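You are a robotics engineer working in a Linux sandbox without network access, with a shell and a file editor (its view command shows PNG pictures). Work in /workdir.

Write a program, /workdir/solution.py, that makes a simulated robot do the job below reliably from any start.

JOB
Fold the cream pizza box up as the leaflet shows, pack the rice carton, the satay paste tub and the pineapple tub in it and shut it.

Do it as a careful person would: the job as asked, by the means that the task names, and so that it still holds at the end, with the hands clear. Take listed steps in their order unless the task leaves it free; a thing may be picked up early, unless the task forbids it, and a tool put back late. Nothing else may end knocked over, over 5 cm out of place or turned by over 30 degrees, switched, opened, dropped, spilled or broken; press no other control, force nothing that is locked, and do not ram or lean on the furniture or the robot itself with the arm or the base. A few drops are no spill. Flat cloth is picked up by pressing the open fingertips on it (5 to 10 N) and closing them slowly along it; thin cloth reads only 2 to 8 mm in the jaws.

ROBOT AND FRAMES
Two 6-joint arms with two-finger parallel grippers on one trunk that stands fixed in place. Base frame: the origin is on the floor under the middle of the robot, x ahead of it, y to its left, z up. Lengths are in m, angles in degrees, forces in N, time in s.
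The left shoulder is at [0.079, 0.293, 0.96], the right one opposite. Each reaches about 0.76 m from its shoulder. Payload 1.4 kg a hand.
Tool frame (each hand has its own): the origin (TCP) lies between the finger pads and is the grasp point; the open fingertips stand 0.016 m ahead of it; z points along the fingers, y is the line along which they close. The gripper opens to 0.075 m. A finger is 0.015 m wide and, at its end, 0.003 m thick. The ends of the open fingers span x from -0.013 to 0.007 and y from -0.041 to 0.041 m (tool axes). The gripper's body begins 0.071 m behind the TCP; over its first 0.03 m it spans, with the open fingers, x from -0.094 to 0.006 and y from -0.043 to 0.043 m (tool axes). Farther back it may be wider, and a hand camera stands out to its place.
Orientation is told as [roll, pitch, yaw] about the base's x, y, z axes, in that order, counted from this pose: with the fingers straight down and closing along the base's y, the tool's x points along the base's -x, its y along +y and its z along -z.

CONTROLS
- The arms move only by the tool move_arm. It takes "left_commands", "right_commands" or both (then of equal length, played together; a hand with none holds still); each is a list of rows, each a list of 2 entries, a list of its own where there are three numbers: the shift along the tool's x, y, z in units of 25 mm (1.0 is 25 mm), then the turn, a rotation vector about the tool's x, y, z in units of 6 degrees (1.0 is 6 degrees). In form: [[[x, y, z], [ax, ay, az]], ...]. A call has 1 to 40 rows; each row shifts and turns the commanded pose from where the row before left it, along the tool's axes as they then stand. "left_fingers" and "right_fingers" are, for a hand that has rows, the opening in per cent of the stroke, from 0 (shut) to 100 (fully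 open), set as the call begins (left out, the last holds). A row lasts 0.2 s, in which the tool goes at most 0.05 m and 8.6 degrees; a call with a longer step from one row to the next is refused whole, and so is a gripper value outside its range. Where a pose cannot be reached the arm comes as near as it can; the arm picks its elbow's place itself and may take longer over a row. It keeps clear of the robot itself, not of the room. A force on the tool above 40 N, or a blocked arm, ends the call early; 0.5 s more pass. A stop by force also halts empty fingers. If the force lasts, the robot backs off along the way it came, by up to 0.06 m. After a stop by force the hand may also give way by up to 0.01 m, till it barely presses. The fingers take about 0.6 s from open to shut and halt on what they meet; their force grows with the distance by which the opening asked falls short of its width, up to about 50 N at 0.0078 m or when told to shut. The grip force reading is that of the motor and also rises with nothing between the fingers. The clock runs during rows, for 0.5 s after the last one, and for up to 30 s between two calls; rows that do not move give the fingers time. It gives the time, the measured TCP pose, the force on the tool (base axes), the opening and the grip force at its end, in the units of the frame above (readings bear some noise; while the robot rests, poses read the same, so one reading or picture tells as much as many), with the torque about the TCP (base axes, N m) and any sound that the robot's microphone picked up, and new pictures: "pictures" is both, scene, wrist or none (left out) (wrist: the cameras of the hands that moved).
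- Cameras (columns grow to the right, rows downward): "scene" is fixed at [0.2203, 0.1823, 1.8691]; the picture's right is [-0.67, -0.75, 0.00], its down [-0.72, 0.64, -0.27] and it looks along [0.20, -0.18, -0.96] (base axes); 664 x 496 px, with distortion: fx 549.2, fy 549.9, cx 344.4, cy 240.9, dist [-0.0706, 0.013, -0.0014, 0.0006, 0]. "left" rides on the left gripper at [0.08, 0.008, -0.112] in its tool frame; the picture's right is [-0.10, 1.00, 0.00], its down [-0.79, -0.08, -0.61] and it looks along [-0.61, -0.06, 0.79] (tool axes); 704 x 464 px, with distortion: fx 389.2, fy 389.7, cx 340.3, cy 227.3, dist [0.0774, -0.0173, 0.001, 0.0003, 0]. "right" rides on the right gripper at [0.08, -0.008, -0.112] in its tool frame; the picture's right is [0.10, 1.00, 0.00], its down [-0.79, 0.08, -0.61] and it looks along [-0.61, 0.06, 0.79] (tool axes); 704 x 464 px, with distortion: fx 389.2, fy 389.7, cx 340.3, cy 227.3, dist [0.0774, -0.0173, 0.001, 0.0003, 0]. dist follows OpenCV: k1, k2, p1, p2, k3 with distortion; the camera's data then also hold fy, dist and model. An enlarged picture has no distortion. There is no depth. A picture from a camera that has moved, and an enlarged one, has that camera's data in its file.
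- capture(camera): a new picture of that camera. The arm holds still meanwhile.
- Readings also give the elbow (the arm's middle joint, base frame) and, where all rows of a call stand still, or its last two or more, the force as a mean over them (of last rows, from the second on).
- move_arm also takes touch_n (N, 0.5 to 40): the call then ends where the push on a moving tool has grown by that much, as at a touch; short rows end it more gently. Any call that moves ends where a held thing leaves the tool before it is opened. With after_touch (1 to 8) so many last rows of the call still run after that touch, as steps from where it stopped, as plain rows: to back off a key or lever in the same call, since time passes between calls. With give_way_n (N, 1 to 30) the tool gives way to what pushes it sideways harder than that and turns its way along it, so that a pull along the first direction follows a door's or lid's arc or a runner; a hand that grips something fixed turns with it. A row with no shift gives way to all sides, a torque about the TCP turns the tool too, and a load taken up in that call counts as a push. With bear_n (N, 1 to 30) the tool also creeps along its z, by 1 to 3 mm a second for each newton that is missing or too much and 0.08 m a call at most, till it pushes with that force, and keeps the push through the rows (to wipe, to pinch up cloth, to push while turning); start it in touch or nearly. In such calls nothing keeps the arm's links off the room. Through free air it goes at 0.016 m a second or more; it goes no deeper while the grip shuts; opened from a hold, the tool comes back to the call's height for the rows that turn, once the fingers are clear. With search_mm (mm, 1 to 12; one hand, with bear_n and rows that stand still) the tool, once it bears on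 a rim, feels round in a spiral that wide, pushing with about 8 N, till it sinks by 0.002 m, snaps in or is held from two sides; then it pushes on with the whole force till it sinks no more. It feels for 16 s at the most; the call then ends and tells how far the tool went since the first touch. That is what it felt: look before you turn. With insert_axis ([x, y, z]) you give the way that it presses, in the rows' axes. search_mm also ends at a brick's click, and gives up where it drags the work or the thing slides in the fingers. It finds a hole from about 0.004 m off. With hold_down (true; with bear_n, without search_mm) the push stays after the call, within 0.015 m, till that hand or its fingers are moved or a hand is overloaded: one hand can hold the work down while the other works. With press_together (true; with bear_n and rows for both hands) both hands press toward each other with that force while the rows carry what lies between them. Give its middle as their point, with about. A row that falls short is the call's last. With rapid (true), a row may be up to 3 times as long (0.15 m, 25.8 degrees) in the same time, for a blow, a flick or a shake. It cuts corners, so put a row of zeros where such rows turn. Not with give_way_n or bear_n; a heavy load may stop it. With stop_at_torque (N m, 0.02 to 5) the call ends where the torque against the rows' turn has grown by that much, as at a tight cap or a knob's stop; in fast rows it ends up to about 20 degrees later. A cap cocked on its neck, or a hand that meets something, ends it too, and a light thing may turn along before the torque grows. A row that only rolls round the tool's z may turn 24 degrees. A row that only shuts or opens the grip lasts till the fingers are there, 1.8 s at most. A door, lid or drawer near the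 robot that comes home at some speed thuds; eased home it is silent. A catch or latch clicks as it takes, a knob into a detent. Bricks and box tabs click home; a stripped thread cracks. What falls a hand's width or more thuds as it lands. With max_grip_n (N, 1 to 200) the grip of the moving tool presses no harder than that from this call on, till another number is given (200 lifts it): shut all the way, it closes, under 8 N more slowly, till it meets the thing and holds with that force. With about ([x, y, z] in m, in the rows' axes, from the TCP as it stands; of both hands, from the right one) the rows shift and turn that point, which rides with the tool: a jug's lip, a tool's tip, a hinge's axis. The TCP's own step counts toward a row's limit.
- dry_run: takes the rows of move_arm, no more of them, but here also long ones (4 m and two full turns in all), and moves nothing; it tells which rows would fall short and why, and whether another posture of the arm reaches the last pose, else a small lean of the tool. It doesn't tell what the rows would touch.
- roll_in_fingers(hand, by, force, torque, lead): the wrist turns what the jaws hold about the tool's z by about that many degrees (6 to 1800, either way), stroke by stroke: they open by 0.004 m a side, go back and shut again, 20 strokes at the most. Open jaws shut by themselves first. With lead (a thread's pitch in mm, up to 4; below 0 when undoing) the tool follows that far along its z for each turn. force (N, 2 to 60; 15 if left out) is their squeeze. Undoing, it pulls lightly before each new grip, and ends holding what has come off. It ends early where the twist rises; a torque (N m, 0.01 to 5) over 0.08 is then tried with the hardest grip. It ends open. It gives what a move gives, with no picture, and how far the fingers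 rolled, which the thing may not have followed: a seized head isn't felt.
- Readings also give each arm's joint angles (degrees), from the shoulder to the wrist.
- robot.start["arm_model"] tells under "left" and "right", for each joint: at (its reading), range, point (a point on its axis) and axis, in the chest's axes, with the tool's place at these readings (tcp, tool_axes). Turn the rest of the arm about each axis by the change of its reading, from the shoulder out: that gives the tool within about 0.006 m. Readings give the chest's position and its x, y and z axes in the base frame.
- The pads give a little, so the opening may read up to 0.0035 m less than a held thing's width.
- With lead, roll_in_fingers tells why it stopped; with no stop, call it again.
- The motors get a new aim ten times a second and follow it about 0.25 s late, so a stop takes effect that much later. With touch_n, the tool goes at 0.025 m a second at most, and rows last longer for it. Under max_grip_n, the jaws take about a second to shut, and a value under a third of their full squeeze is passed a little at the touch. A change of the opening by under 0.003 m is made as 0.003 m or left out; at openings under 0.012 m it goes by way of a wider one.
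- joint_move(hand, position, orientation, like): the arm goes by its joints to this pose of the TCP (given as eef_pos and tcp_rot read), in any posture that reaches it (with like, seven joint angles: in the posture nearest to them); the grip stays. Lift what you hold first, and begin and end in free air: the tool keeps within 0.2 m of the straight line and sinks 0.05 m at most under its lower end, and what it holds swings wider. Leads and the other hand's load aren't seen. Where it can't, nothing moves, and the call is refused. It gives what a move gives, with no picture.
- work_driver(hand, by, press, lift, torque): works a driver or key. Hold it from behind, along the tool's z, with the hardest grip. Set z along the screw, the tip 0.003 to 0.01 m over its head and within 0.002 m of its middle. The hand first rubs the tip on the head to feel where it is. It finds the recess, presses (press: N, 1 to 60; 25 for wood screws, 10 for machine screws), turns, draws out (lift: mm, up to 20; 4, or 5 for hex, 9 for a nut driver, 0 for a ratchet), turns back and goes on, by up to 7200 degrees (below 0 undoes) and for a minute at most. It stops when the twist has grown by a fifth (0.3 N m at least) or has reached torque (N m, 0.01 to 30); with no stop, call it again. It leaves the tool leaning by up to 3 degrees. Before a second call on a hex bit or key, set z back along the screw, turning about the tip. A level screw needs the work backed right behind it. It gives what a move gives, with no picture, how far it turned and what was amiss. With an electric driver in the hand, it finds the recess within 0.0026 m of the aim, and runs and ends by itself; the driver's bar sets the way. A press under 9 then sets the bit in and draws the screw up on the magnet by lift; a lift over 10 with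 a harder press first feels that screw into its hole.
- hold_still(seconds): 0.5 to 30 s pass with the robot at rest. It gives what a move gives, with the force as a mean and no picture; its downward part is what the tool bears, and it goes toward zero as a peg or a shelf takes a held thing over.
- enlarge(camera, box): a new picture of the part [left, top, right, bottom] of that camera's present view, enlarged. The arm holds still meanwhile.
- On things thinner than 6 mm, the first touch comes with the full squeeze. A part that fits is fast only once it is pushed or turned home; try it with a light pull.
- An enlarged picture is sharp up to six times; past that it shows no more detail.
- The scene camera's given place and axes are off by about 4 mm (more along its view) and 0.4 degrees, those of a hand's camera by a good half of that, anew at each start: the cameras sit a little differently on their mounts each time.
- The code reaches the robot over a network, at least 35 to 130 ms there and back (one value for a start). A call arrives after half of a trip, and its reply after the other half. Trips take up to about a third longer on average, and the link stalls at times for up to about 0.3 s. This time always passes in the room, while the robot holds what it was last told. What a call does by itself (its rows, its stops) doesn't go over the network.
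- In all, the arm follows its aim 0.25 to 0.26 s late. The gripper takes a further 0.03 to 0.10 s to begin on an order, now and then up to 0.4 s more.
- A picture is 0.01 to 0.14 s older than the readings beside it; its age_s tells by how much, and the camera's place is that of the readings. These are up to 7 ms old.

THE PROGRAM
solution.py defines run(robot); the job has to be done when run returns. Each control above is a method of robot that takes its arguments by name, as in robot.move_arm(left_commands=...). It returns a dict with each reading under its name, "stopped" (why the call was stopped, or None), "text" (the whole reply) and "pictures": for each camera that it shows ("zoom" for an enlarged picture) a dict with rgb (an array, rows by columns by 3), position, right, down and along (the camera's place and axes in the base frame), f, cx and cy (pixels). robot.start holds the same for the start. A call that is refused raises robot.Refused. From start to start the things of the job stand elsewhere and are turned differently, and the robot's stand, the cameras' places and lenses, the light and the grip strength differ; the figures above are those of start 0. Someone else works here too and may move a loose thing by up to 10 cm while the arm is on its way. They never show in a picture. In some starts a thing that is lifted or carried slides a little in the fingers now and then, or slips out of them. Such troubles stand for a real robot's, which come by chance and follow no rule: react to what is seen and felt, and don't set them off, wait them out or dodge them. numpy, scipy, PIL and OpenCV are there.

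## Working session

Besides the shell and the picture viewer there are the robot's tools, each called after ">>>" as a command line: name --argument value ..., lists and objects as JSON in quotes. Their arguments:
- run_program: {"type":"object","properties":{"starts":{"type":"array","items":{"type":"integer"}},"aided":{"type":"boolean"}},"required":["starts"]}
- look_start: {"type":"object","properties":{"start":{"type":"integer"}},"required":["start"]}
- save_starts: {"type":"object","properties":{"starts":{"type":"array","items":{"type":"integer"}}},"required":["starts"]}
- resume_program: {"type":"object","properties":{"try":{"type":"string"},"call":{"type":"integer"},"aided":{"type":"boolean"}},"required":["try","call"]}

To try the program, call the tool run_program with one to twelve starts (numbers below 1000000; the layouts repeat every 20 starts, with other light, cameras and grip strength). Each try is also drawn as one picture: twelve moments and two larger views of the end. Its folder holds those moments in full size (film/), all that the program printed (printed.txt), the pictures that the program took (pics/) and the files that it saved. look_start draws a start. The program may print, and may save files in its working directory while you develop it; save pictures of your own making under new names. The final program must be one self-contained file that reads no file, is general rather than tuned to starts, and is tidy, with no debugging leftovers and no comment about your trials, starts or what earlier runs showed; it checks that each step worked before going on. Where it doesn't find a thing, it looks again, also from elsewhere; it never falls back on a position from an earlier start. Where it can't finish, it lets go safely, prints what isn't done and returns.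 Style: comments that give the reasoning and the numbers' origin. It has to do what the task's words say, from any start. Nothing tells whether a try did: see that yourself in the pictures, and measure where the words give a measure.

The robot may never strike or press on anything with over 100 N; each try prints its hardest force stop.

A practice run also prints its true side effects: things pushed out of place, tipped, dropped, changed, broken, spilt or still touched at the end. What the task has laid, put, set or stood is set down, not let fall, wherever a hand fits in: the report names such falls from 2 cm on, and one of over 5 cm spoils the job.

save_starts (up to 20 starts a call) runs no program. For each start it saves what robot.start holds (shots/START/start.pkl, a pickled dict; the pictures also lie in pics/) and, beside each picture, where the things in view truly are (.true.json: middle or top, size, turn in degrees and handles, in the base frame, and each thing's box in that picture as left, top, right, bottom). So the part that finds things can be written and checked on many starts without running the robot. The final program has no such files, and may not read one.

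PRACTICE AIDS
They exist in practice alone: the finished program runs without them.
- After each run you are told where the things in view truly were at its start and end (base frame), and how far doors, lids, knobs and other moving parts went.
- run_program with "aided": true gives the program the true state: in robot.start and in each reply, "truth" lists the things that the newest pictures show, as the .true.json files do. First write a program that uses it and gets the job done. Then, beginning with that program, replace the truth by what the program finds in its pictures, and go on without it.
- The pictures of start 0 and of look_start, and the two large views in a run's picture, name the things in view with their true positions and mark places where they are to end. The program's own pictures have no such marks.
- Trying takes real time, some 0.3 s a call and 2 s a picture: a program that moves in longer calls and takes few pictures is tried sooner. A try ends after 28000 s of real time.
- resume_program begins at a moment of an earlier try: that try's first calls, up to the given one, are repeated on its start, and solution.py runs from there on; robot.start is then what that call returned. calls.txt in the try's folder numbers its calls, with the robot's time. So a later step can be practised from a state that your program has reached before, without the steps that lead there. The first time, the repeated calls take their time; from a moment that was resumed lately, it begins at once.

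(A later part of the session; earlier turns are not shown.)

```bash
cd /workdir; cat src/j_tray.py
```

```text
# ------------------------------------------------------------------------------------------------ folding the tray
# A crease keeps about 0.58 of what it has been bent beyond 14 degrees. The long ones take about 0.25 N m, an ear's
# 0.07 N m; the forces below are these over the lever, plus what keeps a pad from slipping (friction about 1).

def plan_tip(bench, box, s):
    """A flat side is too short to be lifted by its edge against its crease. So it is held down instead, and the whole
    blank is swung up about that crease by the opposite edge, at five times the lever."""
    frame, far, rise = box.frame, 'side' + MARK[-s], A([0, 3, 6, 10, 15, 21, 28, 35, 42, 50])
    d, pivot, swing = s * frame.ex, frame.at(s * 81.5, 0, 1.5), turn(s * frame.ey, rise)
    rest = box.cloud(apart_from('side' + MARK[s])) - pivot
    card = np.vstack([pivot + rest @ turn(s * frame.ey, a).T for a in (25, 58)])
    pads = Pads(d, 0.06, (8, 14), LEANS, (-70, -30, 15, 60))
    edge = box.at(far, np.c_[-s * 126.3 + 0 * pads.place, pads.place, 1 + 0 * pads.place])
    points = pivot + apply(swing, (edge - pivot)[:, None]) - UP * np.clip(0.0448 * sind(box[far]), 0, 0.01)
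    forces = apply(swing, d * col(np.interp(rise, (20, 50), (7, 4))) + UP * col(np.minimum(2, rise / 5)))
    cost = 0.05 * abs(pads.tilt - 14) + 0.03 * pads.lean + 0.015 * abs(pads.place - 20)
    spots = [(s * 94, y, 0.02 * abs(y - 30)) for y in (-60, -30, 0, 30, 60)]
    return pair((Ways(arm, bench.room, pads.R, pads.tip, points, forces, cost, 0.06, 0.03 * UP - BESIDE * d,
                      (3, 0.04 * UP - AWAY * d)), holds(arm.other, bench.room, frame, spots, -20 * UP, card))
                for arm in bench.arms)


def tip_blank(bench, s):
    way, hold = planned(bench, plan_tip, s)
    out, side = -s * bench.box.frame.ex, 'side' + MARK[s]
    with held_down(bench, hold):
        catch_edge(bench, way, out, bench.box['side' + MARK[-s]] < 5)
        way.arm.move(*way.aims[1:], step=0.01, rest=5)
        ease_back(way, 3, out)
    bench.look({side: (0, 21, 45)})


def plan_side(bench, box, s):
    """A pad takes the side's edge from outside, then its face, and lays it nearly flat on the base."""
    frame, side, out = box.frame, 'side' + MARK[s], s * box.frame.ex
    angles = np.r_[np.arange(box[side], 171, 12), 176]
    along, normal = out * col(cosd(angles)) + UP * col(sind(angles)), UP * col(cosd(angles)) - out * col(sind(angles))
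    edge = 44.8 * along - 1.5 * normal - (UP + sind(8) * out) * col(np.interp(angles, (60, 90), (16, 9)))
    face = col(np.interp(angles, (90, 130, 176), (36, 38, 36))) * along - 2.5 * normal
    path = edge + (face - edge) * col(np.clip((angles - 78) / 12, 0, 1))
    path[:, 2] = np.maximum(path[:, 2], 0.5)
    forces = col(np.interp(angles, (60, 100), (6, 7.5))) * normal - col(np.interp(angles, (20, 60), (4, 0))) * along
    others = box.raised(apart_from(side))
    card = np.vstack([others] + [box.bent({side: a}).cloud(family(side)) for a in (90, 115, 140, 170)])
    options, sprung = [], int(np.searchsorted(angles, 88))
    for arm in bench.arms:      # each hand keeps to its own end of the box
        pads = Pads(-out, 0.045, (4, 8, 12), LEANS, (20, 45, 65))
        points = frame.at(s * 81.5, 0, 1.5) + (path + (arm.side * col(pads.place) * frame.ey)[:, None]) / 1000
        cost = 0.1 * abs(pads.tilt - 8) + 0.02 * pads.lean + 0.02 * pads.place
        spots = [(s * x, -arm.side * y, 0.03 * y + 0.04 * (15 - x)) for x in (15, -10) for y in (15, 40, 65)]
        options.append((Ways(arm, bench.room, pads.R, pads.tip, points, forces, cost, 0.045, 0.03 * UP + 0.012 * out,
                             (sprung, 0.04 * UP + AWAY * out), others, 0.014, 0.002),
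                        holds(arm.other, bench.room, frame, spots, 4 * out - 22 * UP, card)))
    return *pair(options), sprung


def raise_side(bench, s):
    way, hold, sprung = planned(bench, plan_side, s)
    arm, first, out = way.arm, way.aims[0], s * bench.box.frame.ex
    with held_down(bench, hold):
        bench.go(arm, way.hover, way.opening)
        arm.move(first.off(0.012 * out))
        arm.settle()
        arm.move(first.off(force=-4 * out), step=0.005)
        arm.lead(way.aims)
        arm.move(way.aims[-1].off(force=-14 * UP), step=0.01, rest=5)
        arm.move(*[aim.off() for aim in way.aims[:sprung:-1]], way.aims[sprung].off(AWAY * out), way.exit, step=0.012)
    # Pressed on the front and back walls, the ears have been bent outward.
    bench.look({'side' + MARK[s]: (5, 83, 110)}, *({end + ' ear' + MARK[s]: (-50, -31, 10)} for end in ('front', 'back')))


# The shut fingers' edges, as points about the tip (mm): whichever of them leads is what meets a panel.
FINGER_EDGES = np.vstack([np.linspace((x, s * y, 0), (far, s * wide, back), 34) for s in (-1, 1) for x, y, far, wide, back in
                          ((6, 3, 7, 25, -68), (-6, 3, -94, 20, -51), (0, 3, -30, 25, -68), (-6, 0, -94, 0, -51))])


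def leading(points, panel):
    """Of each row of points (flat frame), the one that meets the panel first when they come from outside."""
    return points[np.arange(len(points)), np.where(panel.depth(points) > 0, points[..., 2], -99).argmax(-1)]


def plan_ear(bench, box, ear):
    """Shut fingertips sweep the ear round from outside, low down, so that they do not tip the side outward."""
    frame, s, end = box.frame, 1 if ear[-1] == '+' else -1, 1 if 'back' in ear else -1
    angles = steps(min(box[ear], 60) - 16, 156, 20)
    R, lean, follow = upright_hands(frame, (0, 12, 24, 36), range(0, 360, 30), range(0, 360, 20), range(4))
    R = turn(UP, s * end * 0.3 * np.outer(follow, angles - 70)) @ R[:, None]
    reachable = [ik(arm.side, frame.at(s * 60, end * 80, 35), R[:, [0, -1]])[1].min(1) > -15 for arm in bench.arms]
    R, lean, follow = (v[np.any(reachable, 0)] for v in (R, lean, follow))
    spot, swept = A([s * 95, end * 124, 0]), box.bent({ear: angles})
    panel_axes = swept.placed(ear)[0]
    contact = np.stack([leading(spot + FINGER_EDGES @ np.swapaxes(R[:, k], 1, 2) @ panel_axes[k], PANELS[ear])
                        for k in range(len(angles))], 1)
    points = swept.at(ear, spot) - contact[..., 2:] * panel_axes[..., 2] / 1000
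    lever = abs(contact[..., 1]) - 83.5
    tipping = (abs(contact[..., 0]) - 81.5) / np.maximum(lever, 1) * cosd(angles)   # torque on the side per that on the ear
    cost = 6 * np.maximum(tipping.max(1) - 0.35, 0) + 1.5 * np.maximum(-tipping.min(1) - 0.35, 0) + \
        0.1 * contact[..., 2].mean(1) + 0.01 * lean + 0.15 * follow
    keep, sprung = (lever.min(1) > 18) & (cost < 9), int(np.searchsorted(angles, 58))
    others = box.raised(apart_from(ear))
    card = np.vstack([others] + [box.bent({ear: a}).cloud([ear]) for a in (60, 110, 150)])
    spots = [(x, -end * y, 0.005 * abs(y - 50) + 0.01 * abs(x)) for x in (-35, 0, 35) for y in (15, 50, 108)]
    return *pair((Ways(arm, bench.room, R[keep], TIP, points[keep], 1.5 * panel_axes[..., 2], cost[keep], 0.0, 0.05 * UP,
                       (sprung, 0.05 * UP), others), holds(arm.other, bench.room, frame, spots, -12 * UP, card, (0, 20, 40)))
                 for arm in bench.arms), sprung


def fold_ear(bench, ear):
    way, hold, sprung = planned(bench, plan_ear, ear)
    arm, side = way.arm, PANELS[ear].parent
    with held_down(bench, hold):
        bench.go(arm, way.hover, 0.0)
        arm.move(way.aims[0].off())
        arm.settle(1)
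        arm.lead(way.aims[1:], tries=2)
        bench.rig.wait(5)       # the crease gives a little more while it is held
        arm.move(*[aim.off() for aim in way.aims[sprung:][::-1]], way.exit, step=0.02)
    bench.look({side: (bench.box[side] - 25, bench.box[side] - 4, bench.box[side] + 8), ear: (-45, 88, 115)})


def plan_rock(bench, box, wall):
    """Flat card gives a pad next to no hold. So the tray is pinched by an ear and rocked over the wall's crease: the
    table then bends the wall, which afterwards stands up enough for a finger to get under it."""
    frame, end, rise = box.frame, 1 if wall == 'back' else -1, steps(0, 56, 7.5)
    pivot, swing = frame.at(0, end * 86.5, 1.5), turn(-end * frame.ex, rise)
    pads, options = Pads(frame.ey, 0.0, (0,), (-25, -12, 0, 12, 25)), []
    for s in (-1, 1):
        ear = f'{wall} ear{MARK[s]}'
        point = box.bent({ear: 90}).at(ear, (s * 99, end * 108, 1.5))
        clear = hand_gap(point - pads.R @ TIP, pads.R, 0.036, box.raised(apart_from(ear)))
        keep = clear > 0.005
        options.append(Ways(bench.left if end > 0 else bench.right, bench.room, swing @ pads.R[keep, None], TIP,
                            pivot + swing @ (point - pivot), -UP * col(np.interp(rise, (0, 14), (2, 9))),
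                            (0.04 * abs(pads.lean) - 100 * np.minimum(clear, 0.012) + 1.2)[keep], 0.036,
                            0.045 * UP, (0, 0.045 * UP)))
    return cheapest(*options),


def pinch_card(bench, way):
    arm, aim = way.arm, way.aims[0].off()
    bench.go(arm, way.hover, way.opening)
    bench.confirm(arm)
    arm.move(aim.off(0.75 * (way.hover.p - aim.p)))
    arm.settle()
    arm.move(aim, step=0.01)
    arm.settle(1)
    if not 0.001 < arm.grip(0.0, max_grip_n=200) < 0.006:       # the card reads 2 mm
        raise Setback('the card is not between the fingers')


def rock_tray(bench, wall):
    way, = planned(bench, plan_rock, wall)
    bench.rest(way.arm.other)
    pinch_card(bench, way)
    way.arm.move(*way.aims, step=0.012, rest=10)
    way.arm.move(*[aim.off(force=aim.force / 3) for aim in way.aims[::-1]], way.aims[0].off(), step=0.02)
    way.arm.grip(0.03, rest=2)
    way.arm.move(way.exit, step=0.015)
    bench.look({wall: (-2, 21, 45)})


def plan_push(bench, box, path):
    """The leading fingertip's way along a path: y and z (mm), its push along y and z (N), the fingers' opening (mm)
    and how far they point toward the box (degrees)."""
    frame, pads = box.frame, Pads(box.frame.ey, 0.0, (0, 6), (-25, -12, 0, 12, 25), (-40, -10, 20))
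    y, z, _, _, opening, tilt = path.T
    middles = frame.at(np.c_[0 * y, y - opening / 2 * cosd(tilt), z - opening / 2 * sind(tilt)])
    cost = 0.2 * pads.tilt + 0.08 * abs(pads.lean) + 0.03 * abs(pads.place + 10)
    card = np.vstack([box.raised(), box.bent({'front': 90, 'top': 0, 'inner': 0}).cloud(family('front'))])
    spots = [(x, y, 0.01 * abs(y - 30) + 0.01 * abs(x)) for x in (-35, 0, 35) for y in (5, 30, 55)]
    walls, enter = box.raised(['side-', 'side+', 'back ear-', 'back ear+']), 0.02 * (UP - frame.ey)
    return pair((Ways(arm, bench.room, turn(frame.ex, tilt) @ pads.R[:, None], pads.tip,
                      middles + (col(pads.place) * frame.ex)[:, None] / 1000, path[:, 2:4] @ [frame.ey, UP], cost,
                      opening[0] / 1000, enter, (-1, UP * (0.105 - z[-1] / 1000)), walls, 0.0, 0.006),
                 holds(arm.other, bench.room, frame, spots, -2 * frame.ey - 14 * UP, card)) for arm in bench.arms)


# Pushed over in one go, the front strip would drive the ears inward and jam on them. So it is first only curled into
# a hook, and let go. The hook then comes down on the ears from above while the wall still leans out, which presses
# them level. The other finger brings the wall upright, and the first takes the inner wall down. A hook that has been
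# closed before hangs low, and is brought over the ears by its wall.
CURL = [(-112, 84, 3, 1, 0, 8), (-88, 86, 3, 0, 0, 0), (-74, 82, 4, -2, 0, 0), (-62, 72, 3, -5, 0, 0),
        (-54, 63, 2, -6, 0, 0), (-52, 53, 1, -7, 0, 0), (-52, 46, 0, -7, 0, 0)]
UNCURL = [(-62, 62, 0, -2, 0, 0), (-80, 76, 0, 0, 0, 0), (-112, 84, 0, 0, 0, 0)]
OPEN_HOOK = [(-116, 80, 0, 0, 56, 0), (-90, 78, 0, 0, 56, 0), (-72, 72, 1, -1, 56, 0), (-57, 61, 1, -2, 56, 0),
             (-52, 51, 1, -3, 56, 0), (-49, 42, 1, -5, 51, 0)]
LOW_HOOK = [(-90, 55, 0, 0, 56, 24), (-78, 53, 0, -2, 56, 24), (-64, 51, 1, -2, 56, 24), (-46, 44, 2, -3, 56, 24),
            (-48, 40, 2, -4, 47, 12)]
LOCK = [(-50, 36, 0, -5, 41, 0), (-54, 32, 0, -6, 35, 0), (-58, 24, 0, -6, 30, 0), (-62, 15, 0, -4, 26, 0)]


def plan_curl(bench, box):
    """The shut fingers first point under the strip's edge, and come upright as it rises."""
    rise = steps(min(box['front'], 55), 62, 9)
    push = np.minimum((rise - rise[0]) / 4, 3)
    start = np.c_[-87 - 95 * cosd(rise), 95 * sind(rise) - 11, push, push / 2, 0 * rise, np.interp(rise, (30, 62), (28, 16))]
    return plan_push(bench, box, np.vstack([start, CURL, UNCURL]))


def curl_front(bench):
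    way, hold = planned(bench, plan_curl)
    arm, curl, uncurl = way.arm, -len(CURL + UNCURL), -len(UNCURL)
    with held_down(bench, hold):
        bench.go(arm, way.hover, way.opening)
        arm.move(way.aims[0].off(-0.02 * bench.box.frame.ey))
        arm.settle()
        arm.move(*way.aims[:curl + 1], step=0.005)
        arm.lead(way.aims[curl + 1:uncurl], tries=2, most=9)
        bench.rig.wait(3)
        arm.move(*way.aims[uncurl:], way.exit, step=0.015)
    bench.look({'front': (5, 54, 75), 'top': (0, 52, 75), 'inner': (-5, 2, 20)})


def lock_front(bench):
    path = A((LOW_HOOK if bench.box['inner'] > 33 else OPEN_HOOK) + LOCK, float)
    way, hold = planned(bench, plan_push, path)
    arm, clicks = way.arm, bench.rig.clicks
    with held_down(bench, hold):
        bench.go(arm, way.hover, way.opening)
        arm.move(way.aims[0])
        arm.settle()
        for aim, opening in zip(way.aims[1:], path[1:, 4] / 1000):
            if opening < 0.04 and arm.now().point[2] > TABLE + 0.044:       # the outer finger would land on the wall
                break
            if abs(opening - arm.read('finger_gap')) > 0.003:
                arm.grip(opening, aim, rest=0, max_grip_n=30)
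            arm.lead([aim], tries=2, most=17)
        if arm.now().point[2] < TABLE + 0.027:
            seat_inner_wall(bench, arm, way.aims[-1])
        arm.move(arm.now().off(0.02 * UP), way.exit, step=0.015)
    if bench.rig.clicks > clicks:
        bench.box = bench.box.bent(TRAY)
        bench.look({'front': (40, 90, 95)})
    else:
        bench.look({'front': (0, 55, 95), 'top': (0, 55, 100), 'inner': (0, 35, 100)})


def seat_inner_wall(bench, arm, last):
    """The inner wall's tabs scrape over the base, so the fingers rise as they shut. Under a push from above and an
    easing grip it then creeps till the tabs find their slots; a fingertip on the wall's top seats it fully."""
    frame, clicks = bench.box.frame, bench.rig.clicks
    pinch = Aim(last.p + 0.003 * UP - frame.ey * (82 + frame.local(last.p)[1]) / 1000, last.R)
    for lift in (2, 5, 8):
        arm.grip(0.024, pinch.off(0.005 * frame.ey - 0.006 * UP), max_grip_n=200)
        if arm.grip(0.0, pinch.off(force=lift * UP), 5) < 0.0115:       # the double wall reads 9 mm
            break
    else:
        arm.grip(0.03, pinch)
        return
    for push, squeezes in ((14, (18, 13, 10, 7, 4)), (22, (30, 18, 13, 10, 7, 4))):
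        for squeeze in squeezes:
            arm.grip(0.0, pinch.off(force=-push * UP), 4, max_grip_n=squeeze)
        if bench.rig.clicks > clicks:
            break
    arm.grip(0.03, pinch, max_grip_n=200)
    arm.move(pinch.off(0.05 * UP))
    if bench.rig.clicks > clicks:
        top = Aim.at(frame.at(frame.local(pinch.point)[0], -83, WALL + CARD), pinch.R)
        arm.grip(0.0, top.off(0.015 * UP))
        arm.settle(1)
        arm.move(top, top.off(force=-18 * UP), step=0.008, rest=3)
        arm.move(top.off(0.02 * UP), step=0.015)


TRAY = dict.fromkeys(family('front') + family('side-') + family('side+'), 90.0)
```

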